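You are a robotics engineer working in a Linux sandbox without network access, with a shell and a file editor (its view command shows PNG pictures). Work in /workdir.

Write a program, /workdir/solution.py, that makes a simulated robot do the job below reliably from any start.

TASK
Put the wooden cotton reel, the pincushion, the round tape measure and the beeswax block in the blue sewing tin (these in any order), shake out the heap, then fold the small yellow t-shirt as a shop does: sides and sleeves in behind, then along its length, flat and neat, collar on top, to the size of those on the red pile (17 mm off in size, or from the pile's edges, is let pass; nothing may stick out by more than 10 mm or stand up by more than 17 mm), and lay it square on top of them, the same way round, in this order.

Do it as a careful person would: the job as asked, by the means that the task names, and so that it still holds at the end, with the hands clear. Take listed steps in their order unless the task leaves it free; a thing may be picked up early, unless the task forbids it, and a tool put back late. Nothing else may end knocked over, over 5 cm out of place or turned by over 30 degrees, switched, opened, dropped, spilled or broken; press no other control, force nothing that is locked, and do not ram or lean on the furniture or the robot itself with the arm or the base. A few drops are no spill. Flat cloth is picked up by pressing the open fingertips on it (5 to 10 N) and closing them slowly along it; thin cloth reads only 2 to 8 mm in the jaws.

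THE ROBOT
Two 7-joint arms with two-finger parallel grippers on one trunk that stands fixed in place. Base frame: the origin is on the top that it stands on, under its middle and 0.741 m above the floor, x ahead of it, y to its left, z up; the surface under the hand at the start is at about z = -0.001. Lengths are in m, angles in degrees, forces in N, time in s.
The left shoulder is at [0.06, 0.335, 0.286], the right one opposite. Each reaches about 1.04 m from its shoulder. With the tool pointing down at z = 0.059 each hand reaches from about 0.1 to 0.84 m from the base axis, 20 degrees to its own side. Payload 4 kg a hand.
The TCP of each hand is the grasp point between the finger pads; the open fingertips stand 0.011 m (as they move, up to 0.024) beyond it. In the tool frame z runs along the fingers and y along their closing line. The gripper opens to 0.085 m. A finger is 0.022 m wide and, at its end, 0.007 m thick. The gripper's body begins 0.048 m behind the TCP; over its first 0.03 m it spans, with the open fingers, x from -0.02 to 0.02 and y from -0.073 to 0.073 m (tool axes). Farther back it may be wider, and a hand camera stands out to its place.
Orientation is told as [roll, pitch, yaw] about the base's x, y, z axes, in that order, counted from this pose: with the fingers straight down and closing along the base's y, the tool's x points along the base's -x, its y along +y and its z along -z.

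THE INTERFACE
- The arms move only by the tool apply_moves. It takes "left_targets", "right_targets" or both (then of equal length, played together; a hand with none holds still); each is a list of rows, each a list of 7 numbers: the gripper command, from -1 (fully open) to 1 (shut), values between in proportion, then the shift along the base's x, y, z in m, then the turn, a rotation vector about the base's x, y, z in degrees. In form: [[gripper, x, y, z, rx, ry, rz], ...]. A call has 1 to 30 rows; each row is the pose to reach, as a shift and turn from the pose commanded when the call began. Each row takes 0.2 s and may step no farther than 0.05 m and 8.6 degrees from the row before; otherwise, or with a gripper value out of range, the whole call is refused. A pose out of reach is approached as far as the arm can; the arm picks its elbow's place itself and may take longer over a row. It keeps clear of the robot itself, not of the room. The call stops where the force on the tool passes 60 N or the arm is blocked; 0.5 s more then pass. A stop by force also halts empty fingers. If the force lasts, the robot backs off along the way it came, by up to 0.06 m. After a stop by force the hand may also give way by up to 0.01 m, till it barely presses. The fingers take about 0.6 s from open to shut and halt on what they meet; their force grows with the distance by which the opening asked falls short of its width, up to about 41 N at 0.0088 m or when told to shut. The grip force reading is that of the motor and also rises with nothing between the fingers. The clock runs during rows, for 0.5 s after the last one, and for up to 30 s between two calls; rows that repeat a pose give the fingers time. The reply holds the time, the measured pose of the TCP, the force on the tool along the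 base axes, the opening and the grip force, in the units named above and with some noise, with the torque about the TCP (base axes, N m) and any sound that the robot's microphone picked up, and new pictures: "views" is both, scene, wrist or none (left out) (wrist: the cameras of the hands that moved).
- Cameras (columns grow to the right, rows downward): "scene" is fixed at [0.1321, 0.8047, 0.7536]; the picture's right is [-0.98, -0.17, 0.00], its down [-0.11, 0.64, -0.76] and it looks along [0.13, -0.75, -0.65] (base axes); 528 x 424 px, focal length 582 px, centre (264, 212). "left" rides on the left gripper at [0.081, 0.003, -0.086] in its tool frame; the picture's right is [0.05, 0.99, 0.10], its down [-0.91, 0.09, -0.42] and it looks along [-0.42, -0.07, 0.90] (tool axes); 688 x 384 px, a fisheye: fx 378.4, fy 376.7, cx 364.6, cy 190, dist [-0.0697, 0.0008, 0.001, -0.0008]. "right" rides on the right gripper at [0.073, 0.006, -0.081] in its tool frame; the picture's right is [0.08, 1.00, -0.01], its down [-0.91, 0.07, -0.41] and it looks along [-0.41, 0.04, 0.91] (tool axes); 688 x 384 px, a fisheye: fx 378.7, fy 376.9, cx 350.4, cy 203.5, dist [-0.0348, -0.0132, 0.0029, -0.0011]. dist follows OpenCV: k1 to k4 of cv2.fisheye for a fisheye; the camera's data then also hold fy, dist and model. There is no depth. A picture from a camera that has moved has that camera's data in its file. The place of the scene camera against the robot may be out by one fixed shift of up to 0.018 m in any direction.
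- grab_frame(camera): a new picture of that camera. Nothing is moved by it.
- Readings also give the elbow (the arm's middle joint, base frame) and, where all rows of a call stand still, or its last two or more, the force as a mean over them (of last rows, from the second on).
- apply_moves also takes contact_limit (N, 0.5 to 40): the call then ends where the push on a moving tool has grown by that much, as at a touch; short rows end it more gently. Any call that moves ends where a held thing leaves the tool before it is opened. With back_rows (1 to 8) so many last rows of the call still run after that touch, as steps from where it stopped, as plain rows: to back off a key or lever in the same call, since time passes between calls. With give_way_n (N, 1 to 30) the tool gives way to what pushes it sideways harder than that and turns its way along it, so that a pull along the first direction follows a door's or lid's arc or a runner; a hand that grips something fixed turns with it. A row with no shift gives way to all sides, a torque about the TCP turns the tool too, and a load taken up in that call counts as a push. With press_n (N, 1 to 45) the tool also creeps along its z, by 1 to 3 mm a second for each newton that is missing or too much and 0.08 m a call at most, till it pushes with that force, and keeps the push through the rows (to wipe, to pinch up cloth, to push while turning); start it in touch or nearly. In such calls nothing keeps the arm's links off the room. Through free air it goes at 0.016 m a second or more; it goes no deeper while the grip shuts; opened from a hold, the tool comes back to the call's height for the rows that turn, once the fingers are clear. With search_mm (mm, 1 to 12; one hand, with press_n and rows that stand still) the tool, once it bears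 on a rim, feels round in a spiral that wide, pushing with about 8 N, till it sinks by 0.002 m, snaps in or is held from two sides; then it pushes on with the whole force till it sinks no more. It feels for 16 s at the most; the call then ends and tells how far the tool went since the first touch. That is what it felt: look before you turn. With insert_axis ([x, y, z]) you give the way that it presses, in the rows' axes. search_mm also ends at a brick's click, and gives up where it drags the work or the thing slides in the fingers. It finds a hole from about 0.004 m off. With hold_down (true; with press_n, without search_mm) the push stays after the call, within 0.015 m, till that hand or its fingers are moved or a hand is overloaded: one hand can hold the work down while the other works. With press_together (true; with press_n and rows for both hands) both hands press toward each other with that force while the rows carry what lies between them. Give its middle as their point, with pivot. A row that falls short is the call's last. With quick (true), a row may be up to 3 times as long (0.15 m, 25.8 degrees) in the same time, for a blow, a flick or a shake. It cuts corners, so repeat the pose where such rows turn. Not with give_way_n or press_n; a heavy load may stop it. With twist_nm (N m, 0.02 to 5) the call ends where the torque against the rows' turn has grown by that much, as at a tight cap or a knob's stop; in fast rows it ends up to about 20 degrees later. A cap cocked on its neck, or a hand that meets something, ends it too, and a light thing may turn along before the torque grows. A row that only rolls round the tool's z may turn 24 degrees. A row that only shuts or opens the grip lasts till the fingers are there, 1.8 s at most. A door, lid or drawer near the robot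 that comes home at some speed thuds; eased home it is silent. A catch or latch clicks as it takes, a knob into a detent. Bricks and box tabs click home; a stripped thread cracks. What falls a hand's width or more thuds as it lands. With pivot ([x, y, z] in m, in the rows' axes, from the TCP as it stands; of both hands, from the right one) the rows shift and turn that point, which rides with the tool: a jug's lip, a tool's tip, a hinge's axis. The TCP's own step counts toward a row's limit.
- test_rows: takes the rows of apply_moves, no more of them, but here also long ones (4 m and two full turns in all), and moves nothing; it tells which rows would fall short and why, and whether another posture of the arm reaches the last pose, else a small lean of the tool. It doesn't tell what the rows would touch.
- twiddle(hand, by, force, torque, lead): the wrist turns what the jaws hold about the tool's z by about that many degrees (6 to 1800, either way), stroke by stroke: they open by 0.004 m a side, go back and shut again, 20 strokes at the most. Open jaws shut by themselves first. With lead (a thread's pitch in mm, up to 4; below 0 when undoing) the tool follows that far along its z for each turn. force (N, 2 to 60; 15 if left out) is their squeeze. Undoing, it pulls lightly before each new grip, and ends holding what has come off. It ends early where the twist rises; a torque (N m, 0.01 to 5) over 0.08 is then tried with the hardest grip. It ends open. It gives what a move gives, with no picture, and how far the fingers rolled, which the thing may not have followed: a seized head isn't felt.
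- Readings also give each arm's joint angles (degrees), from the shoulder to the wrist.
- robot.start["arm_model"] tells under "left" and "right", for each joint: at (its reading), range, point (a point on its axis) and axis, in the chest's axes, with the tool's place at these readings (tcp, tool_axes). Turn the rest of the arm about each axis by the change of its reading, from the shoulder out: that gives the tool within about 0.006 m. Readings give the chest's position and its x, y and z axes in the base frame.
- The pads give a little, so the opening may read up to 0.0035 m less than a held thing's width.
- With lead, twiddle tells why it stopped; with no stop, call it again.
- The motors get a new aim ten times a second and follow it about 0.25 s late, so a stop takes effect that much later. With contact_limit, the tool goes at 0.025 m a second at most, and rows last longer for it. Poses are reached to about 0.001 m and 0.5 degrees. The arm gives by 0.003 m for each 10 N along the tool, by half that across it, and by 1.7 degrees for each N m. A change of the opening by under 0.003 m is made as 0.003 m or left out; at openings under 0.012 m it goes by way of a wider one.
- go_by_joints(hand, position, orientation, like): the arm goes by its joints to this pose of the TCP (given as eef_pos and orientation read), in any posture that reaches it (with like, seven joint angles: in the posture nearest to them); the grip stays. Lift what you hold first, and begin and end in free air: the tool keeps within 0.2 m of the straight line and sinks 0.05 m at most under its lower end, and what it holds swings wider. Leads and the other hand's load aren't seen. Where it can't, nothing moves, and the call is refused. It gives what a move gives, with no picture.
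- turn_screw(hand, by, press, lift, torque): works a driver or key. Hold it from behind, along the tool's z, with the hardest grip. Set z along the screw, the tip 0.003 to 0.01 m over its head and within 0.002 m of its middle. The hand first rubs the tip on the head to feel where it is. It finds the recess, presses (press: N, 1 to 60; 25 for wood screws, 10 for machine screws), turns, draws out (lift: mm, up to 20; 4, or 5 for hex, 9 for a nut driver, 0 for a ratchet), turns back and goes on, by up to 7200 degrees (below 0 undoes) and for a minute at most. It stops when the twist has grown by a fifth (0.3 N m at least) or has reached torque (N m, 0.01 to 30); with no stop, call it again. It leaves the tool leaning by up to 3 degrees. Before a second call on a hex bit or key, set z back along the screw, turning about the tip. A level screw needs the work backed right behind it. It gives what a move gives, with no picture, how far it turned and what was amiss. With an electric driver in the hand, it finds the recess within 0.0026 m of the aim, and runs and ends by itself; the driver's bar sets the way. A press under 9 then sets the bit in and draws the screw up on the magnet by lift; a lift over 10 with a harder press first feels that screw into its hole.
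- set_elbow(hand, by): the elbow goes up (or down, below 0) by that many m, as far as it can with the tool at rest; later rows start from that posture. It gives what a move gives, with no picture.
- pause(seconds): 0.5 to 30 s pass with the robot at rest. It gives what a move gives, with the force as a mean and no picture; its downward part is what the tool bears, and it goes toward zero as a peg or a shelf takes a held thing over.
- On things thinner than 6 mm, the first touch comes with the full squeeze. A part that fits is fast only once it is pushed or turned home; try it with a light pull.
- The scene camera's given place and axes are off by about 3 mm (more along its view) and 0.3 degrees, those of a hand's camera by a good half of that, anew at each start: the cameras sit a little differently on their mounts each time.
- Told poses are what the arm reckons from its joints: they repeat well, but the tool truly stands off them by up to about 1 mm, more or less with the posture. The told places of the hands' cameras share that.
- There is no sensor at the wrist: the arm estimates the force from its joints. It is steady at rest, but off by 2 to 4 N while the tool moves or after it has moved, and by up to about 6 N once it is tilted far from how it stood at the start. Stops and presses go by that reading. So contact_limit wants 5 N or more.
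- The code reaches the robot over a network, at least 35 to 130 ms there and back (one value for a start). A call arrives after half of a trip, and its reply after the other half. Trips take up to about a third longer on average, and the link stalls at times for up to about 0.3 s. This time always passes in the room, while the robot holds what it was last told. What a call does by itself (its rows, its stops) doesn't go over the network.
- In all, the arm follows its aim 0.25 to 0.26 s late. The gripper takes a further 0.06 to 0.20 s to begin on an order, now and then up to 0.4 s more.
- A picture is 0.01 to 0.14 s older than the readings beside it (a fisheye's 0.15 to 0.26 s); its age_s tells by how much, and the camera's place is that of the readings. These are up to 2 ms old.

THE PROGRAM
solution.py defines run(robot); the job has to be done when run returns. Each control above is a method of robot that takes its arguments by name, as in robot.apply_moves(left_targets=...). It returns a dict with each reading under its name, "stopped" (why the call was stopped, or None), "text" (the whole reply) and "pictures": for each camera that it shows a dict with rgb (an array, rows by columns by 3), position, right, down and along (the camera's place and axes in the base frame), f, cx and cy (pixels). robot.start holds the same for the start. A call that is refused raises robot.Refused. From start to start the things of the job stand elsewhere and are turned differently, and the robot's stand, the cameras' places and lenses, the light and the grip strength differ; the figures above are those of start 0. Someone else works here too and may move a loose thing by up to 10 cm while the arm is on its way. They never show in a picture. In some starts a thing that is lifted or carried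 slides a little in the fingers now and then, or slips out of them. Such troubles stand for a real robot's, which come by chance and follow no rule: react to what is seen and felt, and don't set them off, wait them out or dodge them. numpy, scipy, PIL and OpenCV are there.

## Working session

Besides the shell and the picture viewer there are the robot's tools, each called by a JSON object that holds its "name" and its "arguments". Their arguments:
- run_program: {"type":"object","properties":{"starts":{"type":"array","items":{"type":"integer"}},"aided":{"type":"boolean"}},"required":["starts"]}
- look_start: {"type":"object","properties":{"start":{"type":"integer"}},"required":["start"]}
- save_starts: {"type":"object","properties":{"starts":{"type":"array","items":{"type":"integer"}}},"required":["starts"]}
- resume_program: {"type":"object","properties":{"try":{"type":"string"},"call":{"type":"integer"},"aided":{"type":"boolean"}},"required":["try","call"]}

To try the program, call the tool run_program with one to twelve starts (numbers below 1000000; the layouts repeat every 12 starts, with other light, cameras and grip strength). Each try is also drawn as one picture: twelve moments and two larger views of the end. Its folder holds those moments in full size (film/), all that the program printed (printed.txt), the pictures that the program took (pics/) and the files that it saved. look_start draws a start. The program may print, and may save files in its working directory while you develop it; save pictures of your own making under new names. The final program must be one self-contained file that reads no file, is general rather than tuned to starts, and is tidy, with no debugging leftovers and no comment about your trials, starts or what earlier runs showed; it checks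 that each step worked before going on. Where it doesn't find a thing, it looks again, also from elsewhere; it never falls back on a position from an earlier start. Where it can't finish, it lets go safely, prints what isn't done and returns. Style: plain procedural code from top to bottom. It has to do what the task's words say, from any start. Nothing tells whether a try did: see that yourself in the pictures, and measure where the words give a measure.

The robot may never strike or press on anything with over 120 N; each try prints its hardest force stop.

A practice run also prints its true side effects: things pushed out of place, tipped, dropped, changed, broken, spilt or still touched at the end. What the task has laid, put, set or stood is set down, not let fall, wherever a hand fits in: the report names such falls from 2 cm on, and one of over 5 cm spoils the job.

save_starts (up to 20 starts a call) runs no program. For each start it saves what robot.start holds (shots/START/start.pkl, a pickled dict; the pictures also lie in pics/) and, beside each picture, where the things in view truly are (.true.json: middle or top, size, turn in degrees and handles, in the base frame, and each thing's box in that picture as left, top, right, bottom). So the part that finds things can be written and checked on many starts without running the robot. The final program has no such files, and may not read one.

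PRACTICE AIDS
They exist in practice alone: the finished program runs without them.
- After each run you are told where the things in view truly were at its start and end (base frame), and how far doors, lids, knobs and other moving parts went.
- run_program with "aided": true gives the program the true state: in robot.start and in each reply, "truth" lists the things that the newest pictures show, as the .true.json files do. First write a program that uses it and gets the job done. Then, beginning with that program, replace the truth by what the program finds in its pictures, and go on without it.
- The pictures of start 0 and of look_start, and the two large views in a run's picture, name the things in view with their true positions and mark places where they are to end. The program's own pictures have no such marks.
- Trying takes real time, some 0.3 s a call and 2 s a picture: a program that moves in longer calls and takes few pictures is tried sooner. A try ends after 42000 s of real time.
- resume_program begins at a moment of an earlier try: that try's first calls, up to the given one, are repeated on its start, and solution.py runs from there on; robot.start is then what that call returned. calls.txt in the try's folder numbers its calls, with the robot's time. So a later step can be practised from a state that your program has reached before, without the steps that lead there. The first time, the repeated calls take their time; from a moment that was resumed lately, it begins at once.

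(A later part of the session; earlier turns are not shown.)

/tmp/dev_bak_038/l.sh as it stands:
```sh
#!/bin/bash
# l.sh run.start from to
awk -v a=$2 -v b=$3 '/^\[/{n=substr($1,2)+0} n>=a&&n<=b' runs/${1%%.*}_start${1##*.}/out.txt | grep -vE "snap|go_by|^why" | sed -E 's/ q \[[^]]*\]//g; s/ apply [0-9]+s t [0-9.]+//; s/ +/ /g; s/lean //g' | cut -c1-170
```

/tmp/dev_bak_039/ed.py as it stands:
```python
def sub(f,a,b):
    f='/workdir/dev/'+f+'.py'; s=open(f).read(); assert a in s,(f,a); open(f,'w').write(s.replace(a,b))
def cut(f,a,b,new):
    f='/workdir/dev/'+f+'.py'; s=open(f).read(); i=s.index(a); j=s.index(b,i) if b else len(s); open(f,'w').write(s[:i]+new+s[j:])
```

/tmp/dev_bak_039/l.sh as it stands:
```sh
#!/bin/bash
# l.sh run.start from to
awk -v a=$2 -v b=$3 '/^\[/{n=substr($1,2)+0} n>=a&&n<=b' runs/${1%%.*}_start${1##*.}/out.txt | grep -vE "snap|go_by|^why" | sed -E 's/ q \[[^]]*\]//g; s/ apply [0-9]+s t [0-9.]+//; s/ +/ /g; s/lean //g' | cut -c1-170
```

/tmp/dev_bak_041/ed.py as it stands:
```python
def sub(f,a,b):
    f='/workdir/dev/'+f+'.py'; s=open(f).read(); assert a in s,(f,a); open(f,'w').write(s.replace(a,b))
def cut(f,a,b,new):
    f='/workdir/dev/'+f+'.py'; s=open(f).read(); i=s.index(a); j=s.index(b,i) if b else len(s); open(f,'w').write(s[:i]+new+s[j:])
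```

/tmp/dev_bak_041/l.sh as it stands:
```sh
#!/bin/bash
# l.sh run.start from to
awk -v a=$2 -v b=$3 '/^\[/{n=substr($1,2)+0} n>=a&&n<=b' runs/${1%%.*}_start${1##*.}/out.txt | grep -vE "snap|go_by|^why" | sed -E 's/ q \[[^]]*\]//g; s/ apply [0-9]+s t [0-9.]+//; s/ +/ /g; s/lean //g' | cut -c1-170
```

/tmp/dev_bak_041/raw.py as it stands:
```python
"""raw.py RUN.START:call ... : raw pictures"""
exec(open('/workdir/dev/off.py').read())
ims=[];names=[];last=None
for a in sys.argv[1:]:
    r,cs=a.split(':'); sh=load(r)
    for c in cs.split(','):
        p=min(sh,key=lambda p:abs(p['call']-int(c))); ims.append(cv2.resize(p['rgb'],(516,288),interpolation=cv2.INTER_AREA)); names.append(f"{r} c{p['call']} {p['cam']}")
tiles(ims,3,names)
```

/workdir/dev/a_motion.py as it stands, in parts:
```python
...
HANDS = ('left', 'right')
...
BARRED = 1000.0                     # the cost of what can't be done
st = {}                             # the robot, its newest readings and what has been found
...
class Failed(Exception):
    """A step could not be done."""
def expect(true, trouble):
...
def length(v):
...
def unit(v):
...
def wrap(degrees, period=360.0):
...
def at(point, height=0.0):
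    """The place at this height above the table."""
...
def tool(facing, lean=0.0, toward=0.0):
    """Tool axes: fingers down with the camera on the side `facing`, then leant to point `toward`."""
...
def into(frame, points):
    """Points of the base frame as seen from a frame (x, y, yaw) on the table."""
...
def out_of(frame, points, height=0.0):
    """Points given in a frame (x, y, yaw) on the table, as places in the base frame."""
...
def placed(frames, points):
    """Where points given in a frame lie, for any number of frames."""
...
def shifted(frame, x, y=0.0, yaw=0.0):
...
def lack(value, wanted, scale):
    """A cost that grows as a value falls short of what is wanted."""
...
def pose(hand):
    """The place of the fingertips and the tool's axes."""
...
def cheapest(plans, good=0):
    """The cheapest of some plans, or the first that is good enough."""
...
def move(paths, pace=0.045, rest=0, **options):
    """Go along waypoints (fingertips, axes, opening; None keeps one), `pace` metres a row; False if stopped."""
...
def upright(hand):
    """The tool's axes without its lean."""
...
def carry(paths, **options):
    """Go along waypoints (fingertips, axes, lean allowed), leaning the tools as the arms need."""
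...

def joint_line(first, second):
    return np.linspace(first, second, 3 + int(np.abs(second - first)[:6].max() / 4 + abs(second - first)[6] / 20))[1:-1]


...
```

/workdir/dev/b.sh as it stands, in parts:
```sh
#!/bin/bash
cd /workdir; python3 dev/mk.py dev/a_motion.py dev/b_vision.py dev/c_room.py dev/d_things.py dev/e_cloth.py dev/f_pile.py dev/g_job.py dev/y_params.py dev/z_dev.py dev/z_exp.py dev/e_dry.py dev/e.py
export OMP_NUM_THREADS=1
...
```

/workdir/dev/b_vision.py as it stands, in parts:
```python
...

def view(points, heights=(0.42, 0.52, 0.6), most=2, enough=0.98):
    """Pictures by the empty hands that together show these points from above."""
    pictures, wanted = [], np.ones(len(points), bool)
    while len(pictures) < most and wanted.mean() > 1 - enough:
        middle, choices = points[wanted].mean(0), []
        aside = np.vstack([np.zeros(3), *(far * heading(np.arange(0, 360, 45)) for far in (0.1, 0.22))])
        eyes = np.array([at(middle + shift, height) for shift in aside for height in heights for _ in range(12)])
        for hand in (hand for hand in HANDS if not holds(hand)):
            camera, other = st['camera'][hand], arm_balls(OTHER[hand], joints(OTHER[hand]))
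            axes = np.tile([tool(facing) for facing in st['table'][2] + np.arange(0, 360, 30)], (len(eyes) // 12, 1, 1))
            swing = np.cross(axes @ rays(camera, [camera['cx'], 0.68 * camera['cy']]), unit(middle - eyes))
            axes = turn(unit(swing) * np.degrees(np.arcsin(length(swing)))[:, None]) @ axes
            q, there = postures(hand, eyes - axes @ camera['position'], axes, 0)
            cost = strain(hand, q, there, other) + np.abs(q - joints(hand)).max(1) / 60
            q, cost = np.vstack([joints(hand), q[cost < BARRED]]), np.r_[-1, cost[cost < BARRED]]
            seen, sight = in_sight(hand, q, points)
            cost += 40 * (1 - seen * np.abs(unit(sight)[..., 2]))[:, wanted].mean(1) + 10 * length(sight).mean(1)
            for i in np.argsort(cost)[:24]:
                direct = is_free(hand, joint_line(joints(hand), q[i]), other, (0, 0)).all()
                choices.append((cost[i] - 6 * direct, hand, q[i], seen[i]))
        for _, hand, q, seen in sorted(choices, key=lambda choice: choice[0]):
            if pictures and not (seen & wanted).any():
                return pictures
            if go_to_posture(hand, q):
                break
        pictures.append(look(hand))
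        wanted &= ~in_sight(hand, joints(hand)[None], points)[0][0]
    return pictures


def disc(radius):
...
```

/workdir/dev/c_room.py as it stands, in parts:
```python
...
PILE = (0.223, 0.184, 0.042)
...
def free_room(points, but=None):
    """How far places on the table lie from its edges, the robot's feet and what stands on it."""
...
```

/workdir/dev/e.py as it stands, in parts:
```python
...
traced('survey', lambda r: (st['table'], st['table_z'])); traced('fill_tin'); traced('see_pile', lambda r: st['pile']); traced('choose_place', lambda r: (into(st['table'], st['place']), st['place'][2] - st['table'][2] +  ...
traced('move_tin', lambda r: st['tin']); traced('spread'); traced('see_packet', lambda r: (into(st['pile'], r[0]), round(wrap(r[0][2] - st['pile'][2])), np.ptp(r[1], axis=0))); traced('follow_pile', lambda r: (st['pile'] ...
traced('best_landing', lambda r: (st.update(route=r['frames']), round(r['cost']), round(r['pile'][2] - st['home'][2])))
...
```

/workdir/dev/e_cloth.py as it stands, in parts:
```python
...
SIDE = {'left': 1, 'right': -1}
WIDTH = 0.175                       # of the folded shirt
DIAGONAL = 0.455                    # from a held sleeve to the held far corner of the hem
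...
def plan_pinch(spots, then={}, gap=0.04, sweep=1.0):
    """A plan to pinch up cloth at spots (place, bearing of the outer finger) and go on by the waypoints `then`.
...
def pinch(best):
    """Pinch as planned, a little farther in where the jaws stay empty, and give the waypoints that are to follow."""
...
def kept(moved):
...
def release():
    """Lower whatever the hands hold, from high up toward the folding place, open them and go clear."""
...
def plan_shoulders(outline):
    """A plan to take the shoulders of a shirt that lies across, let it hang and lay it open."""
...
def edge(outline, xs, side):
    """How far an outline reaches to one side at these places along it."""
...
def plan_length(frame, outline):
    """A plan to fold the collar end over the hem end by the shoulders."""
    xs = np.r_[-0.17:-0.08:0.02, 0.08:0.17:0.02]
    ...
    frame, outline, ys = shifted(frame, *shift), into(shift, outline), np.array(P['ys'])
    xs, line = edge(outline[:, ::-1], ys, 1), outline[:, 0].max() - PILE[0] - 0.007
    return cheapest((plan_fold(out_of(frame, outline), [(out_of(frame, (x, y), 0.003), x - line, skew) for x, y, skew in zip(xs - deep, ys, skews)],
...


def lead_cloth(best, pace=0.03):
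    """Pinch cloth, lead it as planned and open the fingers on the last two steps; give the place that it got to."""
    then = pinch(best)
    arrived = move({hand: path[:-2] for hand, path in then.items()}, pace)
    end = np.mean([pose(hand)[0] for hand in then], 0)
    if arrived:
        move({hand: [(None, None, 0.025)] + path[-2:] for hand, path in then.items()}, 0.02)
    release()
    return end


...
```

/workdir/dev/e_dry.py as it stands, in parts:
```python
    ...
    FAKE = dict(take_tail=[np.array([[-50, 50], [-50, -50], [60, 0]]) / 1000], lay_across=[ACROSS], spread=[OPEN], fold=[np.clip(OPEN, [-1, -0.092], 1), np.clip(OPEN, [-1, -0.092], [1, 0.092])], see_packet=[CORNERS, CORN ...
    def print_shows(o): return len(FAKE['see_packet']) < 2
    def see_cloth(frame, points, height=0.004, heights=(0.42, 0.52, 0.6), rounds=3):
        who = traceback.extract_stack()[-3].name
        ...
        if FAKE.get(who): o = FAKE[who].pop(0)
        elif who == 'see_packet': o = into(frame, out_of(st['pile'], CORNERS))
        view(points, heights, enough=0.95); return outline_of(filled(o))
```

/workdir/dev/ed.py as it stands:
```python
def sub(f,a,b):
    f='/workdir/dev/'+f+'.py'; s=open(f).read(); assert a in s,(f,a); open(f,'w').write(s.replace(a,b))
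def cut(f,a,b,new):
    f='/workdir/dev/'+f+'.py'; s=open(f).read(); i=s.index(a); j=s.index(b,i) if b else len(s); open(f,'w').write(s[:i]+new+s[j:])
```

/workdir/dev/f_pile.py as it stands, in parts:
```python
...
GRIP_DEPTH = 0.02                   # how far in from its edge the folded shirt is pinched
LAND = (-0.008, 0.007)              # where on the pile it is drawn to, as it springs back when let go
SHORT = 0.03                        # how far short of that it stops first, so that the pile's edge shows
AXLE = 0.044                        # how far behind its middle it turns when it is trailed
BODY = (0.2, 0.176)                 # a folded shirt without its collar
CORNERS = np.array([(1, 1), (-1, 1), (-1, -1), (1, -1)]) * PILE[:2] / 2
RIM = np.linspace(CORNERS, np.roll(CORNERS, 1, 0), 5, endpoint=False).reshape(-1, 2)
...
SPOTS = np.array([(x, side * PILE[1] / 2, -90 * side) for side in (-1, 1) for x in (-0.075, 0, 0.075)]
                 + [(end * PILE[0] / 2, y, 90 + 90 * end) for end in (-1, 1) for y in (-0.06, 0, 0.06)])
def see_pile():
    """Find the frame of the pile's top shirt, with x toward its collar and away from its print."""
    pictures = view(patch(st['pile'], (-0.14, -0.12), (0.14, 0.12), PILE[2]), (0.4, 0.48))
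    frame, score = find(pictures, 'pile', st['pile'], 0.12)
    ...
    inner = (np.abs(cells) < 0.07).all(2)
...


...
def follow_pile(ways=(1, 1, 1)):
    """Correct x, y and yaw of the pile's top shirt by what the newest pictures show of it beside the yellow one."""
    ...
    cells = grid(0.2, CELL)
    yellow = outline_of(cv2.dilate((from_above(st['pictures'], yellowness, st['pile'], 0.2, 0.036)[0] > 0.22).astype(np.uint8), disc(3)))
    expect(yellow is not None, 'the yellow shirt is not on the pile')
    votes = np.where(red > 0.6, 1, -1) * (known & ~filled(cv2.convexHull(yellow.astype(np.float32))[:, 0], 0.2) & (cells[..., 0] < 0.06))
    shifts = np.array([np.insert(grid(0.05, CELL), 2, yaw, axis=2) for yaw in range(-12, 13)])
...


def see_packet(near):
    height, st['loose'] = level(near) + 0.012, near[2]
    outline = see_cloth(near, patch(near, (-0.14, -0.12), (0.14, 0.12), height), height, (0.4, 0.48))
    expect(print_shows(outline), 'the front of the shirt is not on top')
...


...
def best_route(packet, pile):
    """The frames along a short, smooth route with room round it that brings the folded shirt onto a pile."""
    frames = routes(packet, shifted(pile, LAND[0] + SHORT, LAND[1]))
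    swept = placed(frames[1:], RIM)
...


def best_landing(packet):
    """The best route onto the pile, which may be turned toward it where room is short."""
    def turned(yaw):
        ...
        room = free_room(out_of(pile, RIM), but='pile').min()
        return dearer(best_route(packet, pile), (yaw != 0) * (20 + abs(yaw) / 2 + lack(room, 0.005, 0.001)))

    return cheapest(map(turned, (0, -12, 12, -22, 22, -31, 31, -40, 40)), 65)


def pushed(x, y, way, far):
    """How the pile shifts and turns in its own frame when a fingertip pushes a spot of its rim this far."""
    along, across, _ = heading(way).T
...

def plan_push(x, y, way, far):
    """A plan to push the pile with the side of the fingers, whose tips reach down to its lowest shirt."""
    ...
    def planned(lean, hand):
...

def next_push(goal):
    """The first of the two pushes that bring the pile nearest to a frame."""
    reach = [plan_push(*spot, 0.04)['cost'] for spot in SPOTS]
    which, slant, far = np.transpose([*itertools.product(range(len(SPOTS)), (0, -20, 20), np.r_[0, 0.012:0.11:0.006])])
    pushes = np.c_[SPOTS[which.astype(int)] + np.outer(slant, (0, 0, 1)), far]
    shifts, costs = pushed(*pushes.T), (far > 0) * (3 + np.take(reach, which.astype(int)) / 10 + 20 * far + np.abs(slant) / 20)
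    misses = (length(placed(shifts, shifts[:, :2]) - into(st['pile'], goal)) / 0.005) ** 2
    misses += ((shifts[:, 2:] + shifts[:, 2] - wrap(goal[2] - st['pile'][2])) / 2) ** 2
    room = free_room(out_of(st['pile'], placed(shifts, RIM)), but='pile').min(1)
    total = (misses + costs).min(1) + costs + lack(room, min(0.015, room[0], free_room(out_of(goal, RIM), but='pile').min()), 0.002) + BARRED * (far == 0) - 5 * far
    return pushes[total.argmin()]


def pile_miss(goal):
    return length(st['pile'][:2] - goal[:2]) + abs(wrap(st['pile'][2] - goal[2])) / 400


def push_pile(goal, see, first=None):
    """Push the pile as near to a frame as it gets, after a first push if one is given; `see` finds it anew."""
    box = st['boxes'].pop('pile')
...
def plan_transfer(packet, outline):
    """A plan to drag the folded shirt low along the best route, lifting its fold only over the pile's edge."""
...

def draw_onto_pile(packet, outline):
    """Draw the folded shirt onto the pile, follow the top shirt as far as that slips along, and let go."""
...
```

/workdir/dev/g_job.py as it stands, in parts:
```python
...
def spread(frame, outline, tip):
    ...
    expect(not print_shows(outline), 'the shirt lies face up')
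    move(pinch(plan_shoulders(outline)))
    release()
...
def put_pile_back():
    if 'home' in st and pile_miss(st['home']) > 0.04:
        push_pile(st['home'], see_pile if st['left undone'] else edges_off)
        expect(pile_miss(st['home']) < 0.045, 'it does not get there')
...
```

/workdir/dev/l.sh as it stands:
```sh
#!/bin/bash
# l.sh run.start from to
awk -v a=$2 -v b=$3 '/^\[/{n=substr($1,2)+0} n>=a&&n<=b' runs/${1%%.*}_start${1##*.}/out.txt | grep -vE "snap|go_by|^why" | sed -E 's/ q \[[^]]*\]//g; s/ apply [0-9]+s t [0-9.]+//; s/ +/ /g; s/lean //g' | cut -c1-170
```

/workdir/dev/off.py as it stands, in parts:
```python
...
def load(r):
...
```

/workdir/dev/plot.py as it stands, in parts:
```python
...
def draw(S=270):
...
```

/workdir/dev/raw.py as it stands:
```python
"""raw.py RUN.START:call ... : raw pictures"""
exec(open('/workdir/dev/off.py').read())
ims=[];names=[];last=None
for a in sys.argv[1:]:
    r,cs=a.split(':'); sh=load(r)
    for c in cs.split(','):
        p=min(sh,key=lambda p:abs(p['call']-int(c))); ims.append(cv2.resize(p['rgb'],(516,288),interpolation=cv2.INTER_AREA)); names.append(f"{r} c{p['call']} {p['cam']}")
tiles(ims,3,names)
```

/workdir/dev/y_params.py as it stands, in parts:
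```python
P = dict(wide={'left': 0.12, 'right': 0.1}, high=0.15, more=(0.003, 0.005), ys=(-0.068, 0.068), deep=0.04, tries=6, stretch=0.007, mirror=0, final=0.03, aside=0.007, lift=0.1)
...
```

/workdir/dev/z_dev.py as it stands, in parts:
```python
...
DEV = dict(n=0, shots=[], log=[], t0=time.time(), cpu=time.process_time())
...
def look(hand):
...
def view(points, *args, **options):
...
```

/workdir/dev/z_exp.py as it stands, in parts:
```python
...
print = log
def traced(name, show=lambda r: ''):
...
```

View /workdir/pics/a.png

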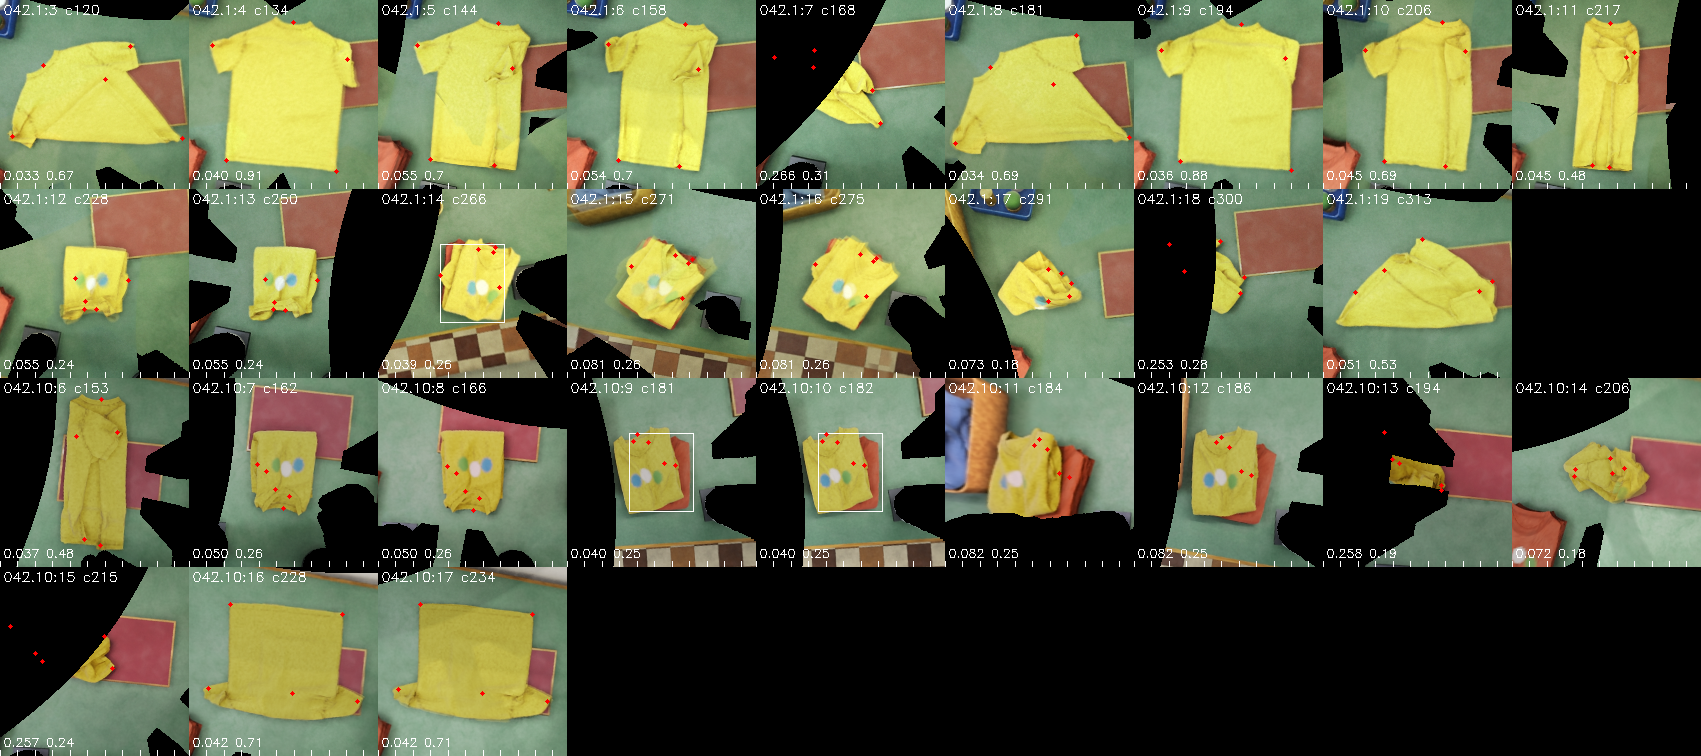

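```bash
cd /workdir && dev/l.sh 042.10 162 180 | grep -v "see_cloth\|overlap"; echo; dev/l.sh 042.6 171 188 | grep -v "see_cloth\|overlap"; python3 dev/raw.py 042.10:166,173,175 042.6:179,181,183 042.9:173,175 042.8:175
```

```text
## see_packet call 162 (array([ 0.134, -0.352]), -169, array([0.238, 0.188]))
## see_pile call 164 [ 0.189 0.507 350.816]
## best_landing call 164 (None, 40, 0)
## see_packet call 166 (array([ 0.142, -0.358]), -167, array([0.241, 0.184]))
[168] +1.0 | l [0.392 0.14 0.061] 0 gap 0.0403 F [0.4, 0.3, 0.6]
[169] +2.2 | l [0.392 0.14 0.019] 0 gap 0.0403 F [1.1, 0.2, 0.0]
[170] +3.0 | l [0.375 0.138 0.011] 1 gap 0.0017 F [2.6, -1.1, 8.6]
[171] +6.7 | l [0.532 0.511 0.028] 0 gap 0.0017 F [0.2, -0.6, -0.6]
[172] +5.0 | l [0.119 0.526 0.058] 16 gap 0.0017 F [-0.7, 0.3, 0.8]
## follow_pile call 173 (array([ 0.189, 0.507, 350.816]), array([-0.004, 0.005]), 0)
[174] +1.3 | l [0.092 0.53 0.061] 16 gap 0.0017 F [0.6, -0.5, 0.7]
## follow_pile call 175 (array([ 0.189, 0.507, 350.816]), array([-0.004, 0.005]), 0)
[176] +0.9 | l [0.092 0.53 0.061] 16 gap 0.0017 F [-0.1, -0.6, 0.8]
[177] +0.8 | l [0.091 0.53 0.052] 16 gap 0.0017 F [0.5, 0.9, 0.8]
[178] +1.0 | l [0.091 0.53 0.053] 16 gap 0.0247 F [0.4, 0.8, 1.2]
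[179] +2.3 | l [0.057 0.537 0.161] 16 gap 0.0247 F [0.7, -0.7, 0.8]

## see_packet call 171 (array([ 0.254, -0.33 ]), -155, array([0.242, 0.197]))
[174] +1.1 | l [0.405 0.102 0.056] 0 gap 0.04 F [-0.3, -0.2, 1.3]
[175] +2.3 | l [0.403 0.101 0.015] 0 gap 0.04 F [0.9, -1.0, 1.9]
[176] +3.0 | l [0.387 0.099 0.008] 0 gap 0.0055 F [3.9, -0.2, 6.6]
[177] +6.6 | l [0.474 0.443 0.024] 0 gap 0.0032 F [1.2, -2.5, -0.9]
[178] +4.7 | l [0.103 0.526 0.055] 25 gap 0.0027 F [1.1, 0.8, 1.5]
## follow_pile call 179 (array([ 0.122, 0.511, 338.573]), array([-0.046, 0.005]), 330)
[180] +2.0 | l [0.032 0.554 0.056] 16 gap 0.0027 F [1.0, -1.4, 0.9]
## follow_pile call 181 (array([ 0.075, 0.53 , 338.573]), array([-0.089, 0.03 ]), 330)
[182] +1.6 | l [-0.015 0.573 0.056] 16 gap 0.0027 F [1.1, -2.0, 0.3]
## follow_pile call 183 (array([ 0.044, 0.542, 338.573]), array([-0.119, 0.047]), 330)
[184] +1.4 | l [-0.046 0.585 0.055] 8 gap 0.0027 F [0.8, -1.3, 0.4]
[185] +0.8 | l [-0.047 0.585 0.047] 8 gap 0.0027 F [1.0, -1.6, 1.4]
[186] +1.1 | l [-0.047 0.585 0.047] 8 gap 0.0248 F [0.6, -1.4, 1.3]
[187] +2.2 | l [-0.078 0.599 0.155] 8 gap 0.0248 F [0.5, -1.2, -1.7]
```

View /workdir/pics/a.png

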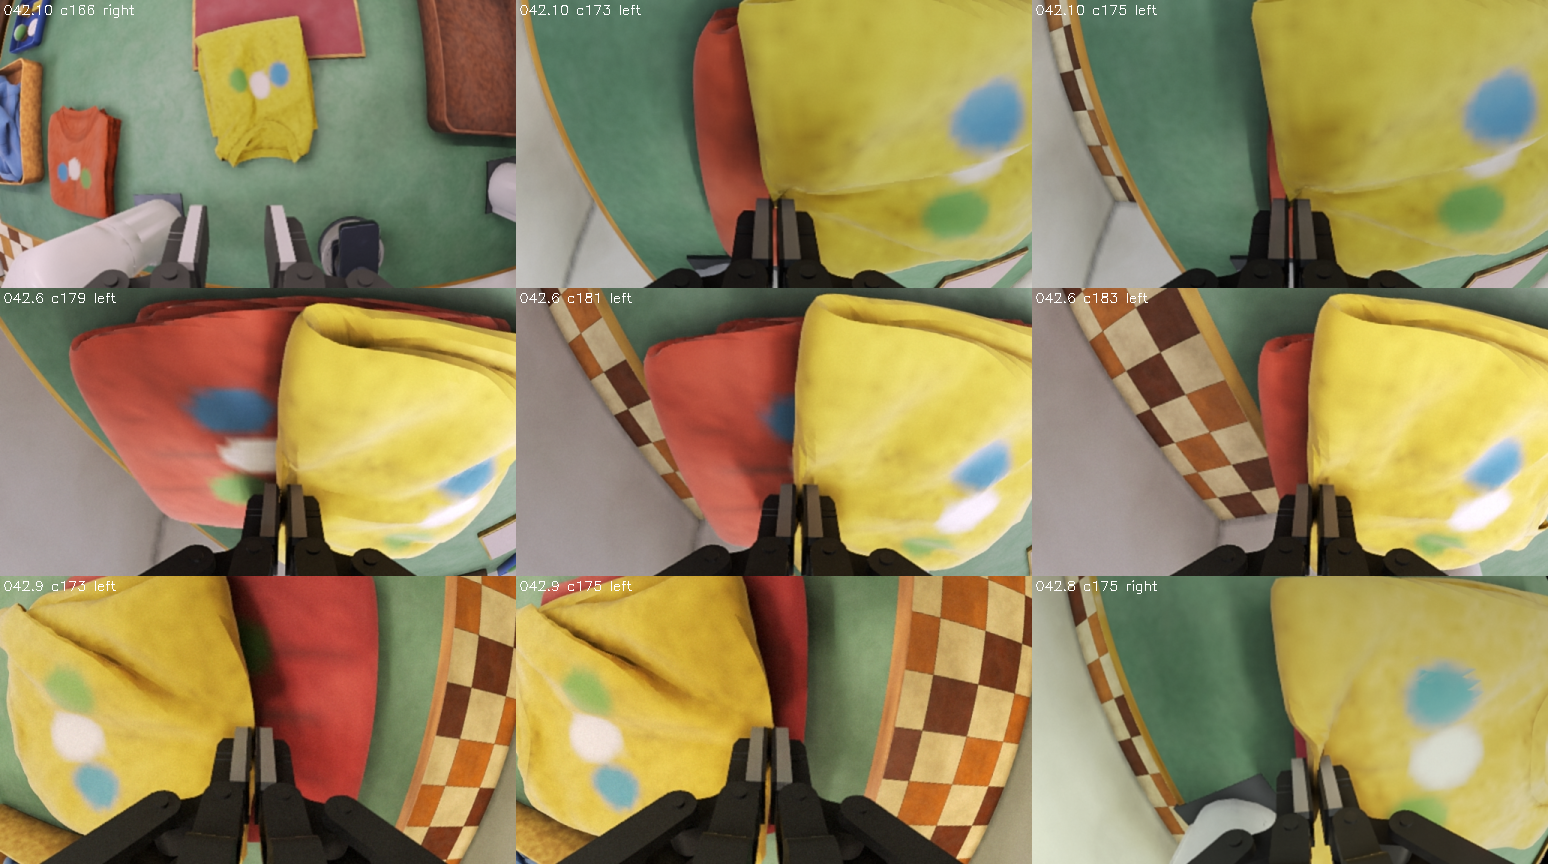

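```bash
cd /workdir && dev/l.sh 042.1 228 267 | grep -v "see_cloth\|overlap" | grep -E "^##|gap 0.00[0-6]"; python3 - <<'E'
exec(open('/workdir/dev/off.py').read())
# end of the transfer: yaw of the packet vs the route's last straight
for n in range(12):
    sh=load(f'042.{n}'); f=st['route']; d=np.r_[0,np.cumsum(length(np.diff(f[:,:2],axis=0)))]; d=d[-1]-d
    print(n,'len',round(d[0],2),'yaw left at 0.1,0.2,0.3,0.4 before the end',np.round([np.interp(x,d[::-1],(f[:,2]-f[-1,2])[::-1]) for x in (0.05,0.1,0.2,0.3,0.4)]),'room',free_room(placed(f,RIM),but='pile').min().round(3))
E
```

```text
## see_packet call 228 (array([ 0.198, -0.302]), -165, array([0.218, 0.19 ]))
## see_pile call 232 [ 0.116 0.534 353.021]
## best_landing call 232 (None, 61, -12)
## next_push call 232 [-0.112 0.06 0. 0.018]
## push call 236 (array([ 0.015, -0.006]), -3)
## see_pile call 240 [ 0.128 0.528 350.899]
## next_push call 240 [ 0.075 0.092 -90. 0.03 ]
## push call 244 (array([-0. , -0.023]), -9)
## see_pile call 248 [ 0.114 0.509 343.299]
## see_packet call 250 (array([ 0.243, -0.239]), -154, array([0.217, 0.193]))
[255] +2.9 | l [0.365 0.224 0.007] 1 gap 0.0061 F [2.4, 1.2, 7.4]
[256] +6.7 | l [0.283 0.467 0.068] 14 gap 0.0024 F [1.8, 0.3, -1.1]
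[257] +3.3 | l [0.047 0.535 0.053] 16 gap 0.0024 F [1.3, 1.5, -0.4]
## follow_pile call 258 (array([ 0.112, 0.509, 343.299]), array([ 0. , -0.025]), -10)
[259] +1.1 | l [0.019 0.545 0.056] 16 gap 0.0024 F [0.7, 1.0, -1.7]
## follow_pile call 260 (array([ 0.11 , 0.51 , 343.299]), array([-0.002, -0.024]), -10)
[261] +0.9 | l [0.017 0.545 0.056] 16 gap 0.0024 F [0.6, 0.6, -1.8]
[262] +0.7 | l [0.016 0.545 0.048] 16 gap 0.0024 F [0.7, 1.2, 0.3]
0 len 0.82 yaw left at 0.1,0.2,0.3,0.4 before the end [ -6.  -6.  -6. -23. -66.] room 0.022
1 len 0.68 yaw left at 0.1,0.2,0.3,0.4 before the end [ -2.  -2.  -2. -30. -85.] room 0.018
2 len 0.8 yaw left at 0.1,0.2,0.3,0.4 before the end [-10. -12. -12. -30. -73.] room 0.017
3 len 0.76 yaw left at 0.1,0.2,0.3,0.4 before the end [  1.   1.   1. -17. -72.] room 0.024
4 len 0.91 yaw left at 0.1,0.2,0.3,0.4 before the end [  0.   0.   0. -44. -99.] room -0.001
5 len 0.96 yaw left at 0.1,0.2,0.3,0.4 before the end [  0.   0.   0.  -4. -55.] room 0.005
6 len 0.87 yaw left at 0.1,0.2,0.3,0.4 before the end [  0.   0.   0.  -3. -55.] room 0.018
7 len 0.82 yaw left at 0.1,0.2,0.3,0.4 before the end [  0.   0.   0.  -2. -43.] room 0.008
8 len 0.8 yaw left at 0.1,0.2,0.3,0.4 before the end [ -2.  -2.  -2. -34. -77.] room 0.018
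9 len 1.04 yaw left at 0.1,0.2,0.3,0.4 before the end [  0.   0.   0.  -4. -55.] room 0.007
10 len 0.89 yaw left at 0.1,0.2,0.3,0.4 before the end [  0.   0.   0. -35. -78.] room 0.019
11 len 0.88 yaw left at 0.1,0.2,0.3,0.4 before the end [  0.   0.   0.  -2. -43.] room 0.006
```

```bash
cd /workdir && python3 - <<'E'
exec(open('/workdir/dev/ed.py').read())
sub('f_pile',"""LAND = (-0.008, 0.007)              # where on the pile it is drawn to, as it springs back when let go
SHORT = 0.03                        # how far short of that it stops first, so that the pile's edge shows
""","""SPRING = 0.006                      # how much of a pull it loses when it is let go
SHORT = 0.03                        # how far short of its place it is laid first, so that the pile's corners show
""")
sub('f_pile',"shifted(pile, LAND[0] + SHORT, LAND[1])","shifted(pile, SHORT)")
sub('f_pile',"> 0.22).astype(np.uint8), disc(3)))","> 0.22).astype(np.uint8), disc(1)))")
sub('f_pile',"np.where(red > 0.6,","np.where(red > 0.7,")
sub('f_pile',"(20 + abs(yaw) / 2 +","(20 + abs(yaw) / 4 +")
sub('f_pile',"(0, -12, 12, -22, 22, -31, 31, -40, 40)), 65)","(0, -22, 22, -31, 31, -40, 40)), 55)")
sub('f_pile',"(0.14, 0.12), PILE[2]), (0.4, 0.48))","(0.14, 0.12), PILE[2]), (0.4, 0.48), steep=4)")
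sub('f_pile',"height), height, (0.4, 0.48))","height), height, (0.42, 0.5), steep=5)")
sub('b_vision',"most=2, enough=0.98):\n    \"\"\"Pictures by the empty hands that together show these points from above.\"\"\"","most=2, enough=0.98, steep=1):\n    \"\"\"Pictures by the empty hands that together show these points; with more `steep`, from straighter above.\"\"\"")
sub('b_vision',"np.abs(unit(sight)[..., 2]))[:, wanted]","np.abs(unit(sight)[..., 2]) ** steep)[:, wanted]")
sub('e_cloth',"heights=(0.42, 0.52, 0.6), rounds=3):","heights=(0.42, 0.52, 0.6), rounds=3, steep=1):")
sub('e_cloth',"view(points, heights, enough=0.95)","view(points, heights, enough=0.95, steep=steep)")
sub('e_dry',"rounds=3):","rounds=3, steep=1):")
sub('e_dry',"view(points, heights, enough=0.95)","view(points, heights, enough=0.95, steep=steep)")
sub('e_dry',"(0.4, 0.48))","(0.4, 0.48), steep=4)")
sub('e_dry',"out_of(st['pile'], CORNERS))","out_of(shifted(st['pile'], *OFFS[min(DEV.get('draws', 0), 2)]), CORNERS))")
sub('e_dry',"    def print_shows","    OFFS = [0, (0.036, 0.012, 4), (0, 0, 0)]; _draw = draw\n    def draw(*a): _draw(*a); DEV['draws'] = DEV.get('draws', 0) + 1\n    def print_shows")
# follow
sub('a_motion',"def joint_line(",'''def follow(paths, pace=0.045):
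    """Go along planned waypoints, with other leans if the arms have come to stand otherwise than planned."""
    try:
        return move(paths, pace)
    except Failed:
        return carry({hand: [(*waypoint, 35) for waypoint in path] for hand, path in paths.items()}, pace=pace)


def joint_line(''')
sub('e_cloth',"arrived = move({hand: path[:-2] for hand, path in then.items()}, pace)\n    end = np.mean([pose(hand)[0] for hand in then], 0)\n    if arrived:\n        move({hand: [(None, None, 0.025)] + path[-2:] for hand, path in then.items()}, 0.02)\n    release()\n    return end\n",
 "kept(follow({hand: path[:-2] for hand, path in then.items()}, 0.03))\n    move({hand: [(None, None, 0.025)] for hand in then})\n    follow({hand: path[-2:] for hand, path in then.items()}, 0.02)\n")
sub('e_cloth','''def lead_cloth(best, pace=0.03):
    """Pinch cloth, lead it as planned and open the fingers on the last two steps; give the place that it got to."""''','''def lead_cloth(best):
    """Pinch cloth, lead it as planned and take the last two steps with open fingers."""''')
sub('g_job',"move(pinch(plan_shoulders(outline)))","follow(pinch(plan_shoulders(outline)))")
cut('f_pile',"def draw_onto_pile",None,'''def draw(best, spot):
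    """Draw the shirt as planned, follow the top red one if it slips along, and let go at its spot (x, y, way out)."""
    (hand, path), = pinch(best).items()
    kept(follow({hand: path[:-1]}, 0.025))
    axes = upright(hand)

    def over_spot(far, height):
        return out_of(shifted(st['pile'], *spot), (far, 0), PILE[2] + height), axes, 46

    for _ in range(4):
        st['pictures'] = [look(hand)]
        follow_pile((1, 0, 0))
        if length((over_spot(0, 0)[0] - pose(hand)[0])[:2]) < 0.006:
            break
        kept(carry({hand: [over_spot(0, 0.02)]}, pace=0.015))
    carry({hand: [over_spot(0, 0.012)]})
    move({hand: [(None, None, 0.025)]})
    carry({hand: [over_spot(0.035, 0.024), over_spot(0.035, 0.12)]}, pace=0.02)


def tug(packet, outline):
    """Draw the shirt square on the pile, by the spot of its fold or sides that moves and turns it most nearly so."""
    spots = [(edge(outline[:, ::-1], y, -1) + GRIP_DEPTH, y, 180) for y in np.linspace(-0.05, 0.05, 11)]
    spots += [(x, edge(outline, x, side) - side * GRIP_DEPTH, 90 * side) for side in (-1, 1) for x in np.linspace(-0.06, 0.04, 11)]
    x, y, out, slant, far = np.transpose([(*spot, slant, far) for spot in spots for slant in range(-50, 51, 5) for far in np.arange(0.004, 0.1, 0.002)])
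    shifts = pushed(x, y, out + slant, far)
    costs = (length(shifts[:, :2] - into(packet, st['pile'])) / 0.003) ** 2 + ((shifts[:, 2] - wrap(st['pile'][2] - packet[2])) / 1.7) ** 2
    i = (costs + (slant / 35) ** 2 + np.where(out == 180, (y / 0.04) ** 2, 4)).argmin()
    start = shifted(packet, x[i], y[i], out[i])
    end = shifted(shifted(shifted(packet, *shifts[i]), x[i], y[i], out[i]), SPRING)
    path = [(out_of(end, (beyond, 0), PILE[2] + 0.02), tool(end[2] + 90), 35) for beyond in (0, 0.035)]
    best = cheapest(plan_pinch({hand: (at(start, 0.004), start[2])}, {hand: path}, 2 * GRIP_DEPTH) for hand in HANDS)
    P['tug'] = (x[i], y[i], out[i], slant[i], far[i])
    draw(best, (*into(st['pile'], end), end[2] - st['pile'][2]))


def see_stack():
    """Look at the shirt on the pile and at the red one under it; give the shirt's frame and outline."""
    packet, outline = see_packet(st['pile'])
    follow_pile()
    return packet, outline


def check_stack(packet, outline):
    points = into(st['pile'], out_of(packet, outline))
    expect(np.abs(np.ptp(outline, axis=0) - PILE[:2]).max() < P['final'], 'the shirt is not of the size of the red ones')
    expect(np.abs([points.max(0), -points.min(0)] - CORNERS[0]).max() < P['final'], 'the shirt does not lie square on the pile')


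def lay_on_pile(packet):
    """Turn the pile toward the folded shirt if need be, draw the shirt onto it, square them and push the pile back."""
    see_pile()
    landing = best_landing(packet)['pile']
    st['boxes']['shirt'] = (packet, PILE)
    push_pile(landing, see_pile)
    del st['boxes']['shirt']
    landing = st['pile'].copy()
    draw(plan_transfer(*see_packet(packet)), (GRIP_DEPTH + SHORT - PILE[0] / 2, 0, 180))
    slipped = -into(landing, st['pile'])[0]
    if slipped > 0.012:
        see_stack()
        push_pile(landing, see_stack, (-PILE[0] / 2, 0, 0, slipped + 0.004))
    packet, outline = see_stack()
    for good in (0, 0.016, 0.02):
        if pile_miss(packet) > good:
            tug(packet, outline)
            packet, outline = see_stack()
    check_stack(packet, outline)
    push_pile(st['home'], see_stack)
    st['pile'][:] = see_stack()[0]
    check_stack(*see_stack())
''')
sub('f_pile','''    """How the pile shifts and turns in its own frame when a fingertip pushes a spot of its rim this far."""''','''    """How a folded shirt shifts and turns in its own frame when a spot of it is moved this far."""''')
sub('g_job',"else edges_off","else see_stack")
sub('e_cloth',"WIDTH = 0.175 ","WIDTH = 0.173 ")
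sub('e_cloth',"outline[:, 0].max() - PILE[0] - 0.007","outline[:, 0].max() - PILE[0] + 0.003")
for f in ('e','e_main'):
    sub(f,"traced('edges_off', lambda r: r)","traced('tug', lambda r: np.array(P['tug'])); traced('see_stack', lambda r: (into(st['pile'], r[0]), round(wrap(r[0][2] - st['pile'][2])), np.ptp(r[1], axis=0)))")
    sub(f,"tries=4","tries=2")
E
dev/b.sh 0 1 2 3 4 5 6 7 8 9 10 11; for n in 0 1 2 3 4 5 6 7 8 9 10 11; do grep -h "best_landing" /tmp/dry$n/out.txt | tail -1 | cut -d'(' -f2 | tr '\n' ' '; done
```

```text
0:  t 395.8 
1:  t 425.6 cost 1037 push_pile;cost 1037 push_pile;cost 1037 push_pile;cost 1037 push_pile;cost 1037 push_pile;cost 1037 push_pile;cost 1037 push_pile;cost 1037 push_pile;cost 1037 push_pile;cost 1037 push_pile;cost 1037 push_pile;cost 1037 push_pile;cost 1037 push_pile;cost 1037 push_pile;Trouble with putting the pile back: it does not get there;cost 1037 push_pile;cost 1037 push_pile;cost 1037 push_pile;cost 1037 push_pile;co

2:  t 410.6 
3:  t 472.0 
4:  t 422.6 
5:  t 385.2 
6:  t 407.6 
7:  t 555.2 
8:  t 417.6 
9:  t 418.2 
10:  t 366.8 
11:  t 527.5 
None, 31, 0) None, 57, -22) None, 33, 0) None, 59, -31) None, 84, 0) None, 30, 0) None, 53, -31) None, 75, -31) None, 37, 0) None, 30, 0) None, 35, 0) None, 60, -40) 
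```

```bash
cd /workdir && grep -E "^## (push|next_push|tug|see_stack)|^why|^cost" /tmp/dry1/out.txt | head -24 | cut -c1-200
```

```text
## next_push call 108 [-0.112  0.06  20.     0.024]
## push call 112 (array([ 0.015, -0.006]), -7)
## next_push call 116 [  0.075   0.092 -70.      0.042]
## push call 120 (array([ 0.002, -0.024]), -21)
## see_stack call 143 (array([0.036, 0.012]), 4, array([0.225, 0.187]))
## push call 147 (array([ 0.006, -0.026]), -21)
## see_stack call 151 (array([0.036, 0.012]), 4, array([0.225, 0.187]))
## see_stack call 155 (array([0.036, 0.012]), 4, array([0.225, 0.187]))
## tug call 164 [ -0.091  -0.03  180.      5.      0.04 ]
## see_stack call 168 (array([0., 0.]), 0, array([0.224, 0.184]))
## next_push call 168 [ 0.075 -0.092 70.     0.06 ]
cost 1037 push_pile
why r2/8 s 1015 room 0.064 other -0.008 joint 54 miss 0.002 [ 58  61 -24  91 -91  13  60] [0.112 0.373 0.007]
## next_push call 168 [ 0.075 -0.092 70.     0.06 ]
cost 1037 push_pile
why r2/8 s 1015 room 0.064 other -0.008 joint 54 miss 0.002 [ 58  61 -24  91 -91  13  60] [0.112 0.373 0.007]
## next_push call 168 [ 0.075 -0.092 70.     0.06 ]
cost 1037 push_pile
why r2/8 s 1015 room 0.064 other -0.008 joint 54 miss 0.002 [ 58  61 -24  91 -91  13  60] [0.112 0.373 0.007]
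## next_push call 168 [ 0.075 -0.092 70.     0.06 ]
cost 1037 push_pile
why r2/8 s 1015 room 0.064 other -0.008 joint 54 miss 0.002 [ 58  61 -24  91 -91  13  60] [0.112 0.373 0.007]
## next_push call 168 [ 0.075 -0.092 70.     0.06 ]
cost 1037 push_pile
```

```bash
cd /workdir && python3 - <<'E'
exec(open('/workdir/dev/ed.py').read())
cut('f_pile',"def next_push","def pile_miss",'''def next_push(goal):
    """The first of the two pushes that bring the pile nearest to a frame."""
    reach = [plan_push(*spot, 0.04)['cost'] for spot in SPOTS]
    which, slant, far = np.transpose([*itertools.product(range(len(SPOTS)), (0, -20, 20), np.r_[0, 0.012:0.11:0.006])])
    pushes = np.c_[SPOTS[which.astype(int)] + np.outer(slant, (0, 0, 1)), far]
    shifts, costs = pushed(*pushes.T), (far > 0) * (3 + np.take(reach, which.astype(int)) / 10 + 20 * far + np.abs(slant) / 20)
    misses = (length(placed(shifts, shifts[:, :2]) - into(st['pile'], goal)) / 0.005) ** 2
    misses += ((shifts[:, 2:] + shifts[:, 2] - wrap(goal[2] - st['pile'][2])) / 2) ** 2
    room = free_room(out_of(st['pile'], placed(shifts, RIM)), but='pile').min(1)
    cramped = lack(room, min(0.015, room[0], free_room(out_of(goal, RIM), but='pile').min()), 0.002)
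    for _ in range(8):
        best = pushes[((misses + costs).min(1) + costs + cramped + BARRED * (far == 0)).argmin()]
        if plan_push(*best)['cost'] < BARRED:
            return best
        costs += BARRED * (far > 0) * (pushes[:, :3] == best[:3]).all(1)
    raise Failed('the pile is out of reach')


''')
E
dev/b.sh 1 3 6 7 11 19 23; for n in 1 3 6 7 11 19 23; do grep -h "^## push" /tmp/dry$n/out.txt | sed 's/.*array(//; s/ \+/ /g' | tr '\n' ' '; echo; done
```

```text
1:  t 470.8 
3:  t 472.0 
6:  t 411.2 
7:  t 555.2 
11:  t 527.5 
19:  t 568.4 
23:  t 582.4 
[ 0.015, -0.006]), -7) [ 0.002, -0.024]), -21) [ 0.006, -0.026]), -21) [-0.008, 0.019]), -6) [0.001, 0.003]), 0) 
[-0.04, 0.02]), -18) [-0. , -0.023]), -30) [ 0.003, -0.025]), -30) [-0.002, 0.023]), 0) [-0.002, -0.001]), 0) 
[-0.04, 0.02]), -18) [-0. , -0.023]), -30) [ 0.003, -0.025]), -30) [ 0.004, -0.039]), -26) [-0.003, 0.002]), 0) 
[-0.04, 0.02]), -18) [-0. , -0.023]), -30) [-0.001, -0.022]), -30) [-0.05, -0.02]), -10) [ 0.001, -0.003]), 1) 
[-0.051, 0.028]), -12) [-0.001, -0.019]), -40) [ 0.002, -0.021]), -40) [-0.045, -0.011]), -20) [ 0.003, -0.004]), 0) 
[-0.04, 0.02]), -18) [-0. , -0.023]), -30) [ 0.003, -0.025]), -30) [-0.061, -0.026]), -3) [-0.002, 0.002]), 0) 
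[-0.051, 0.028]), -12) [-0.001, -0.019]), -40) [ 0.002, -0.021]), -40) [-0.045, -0.011]), -20) [ 0.003, -0.004]), 0) 
```

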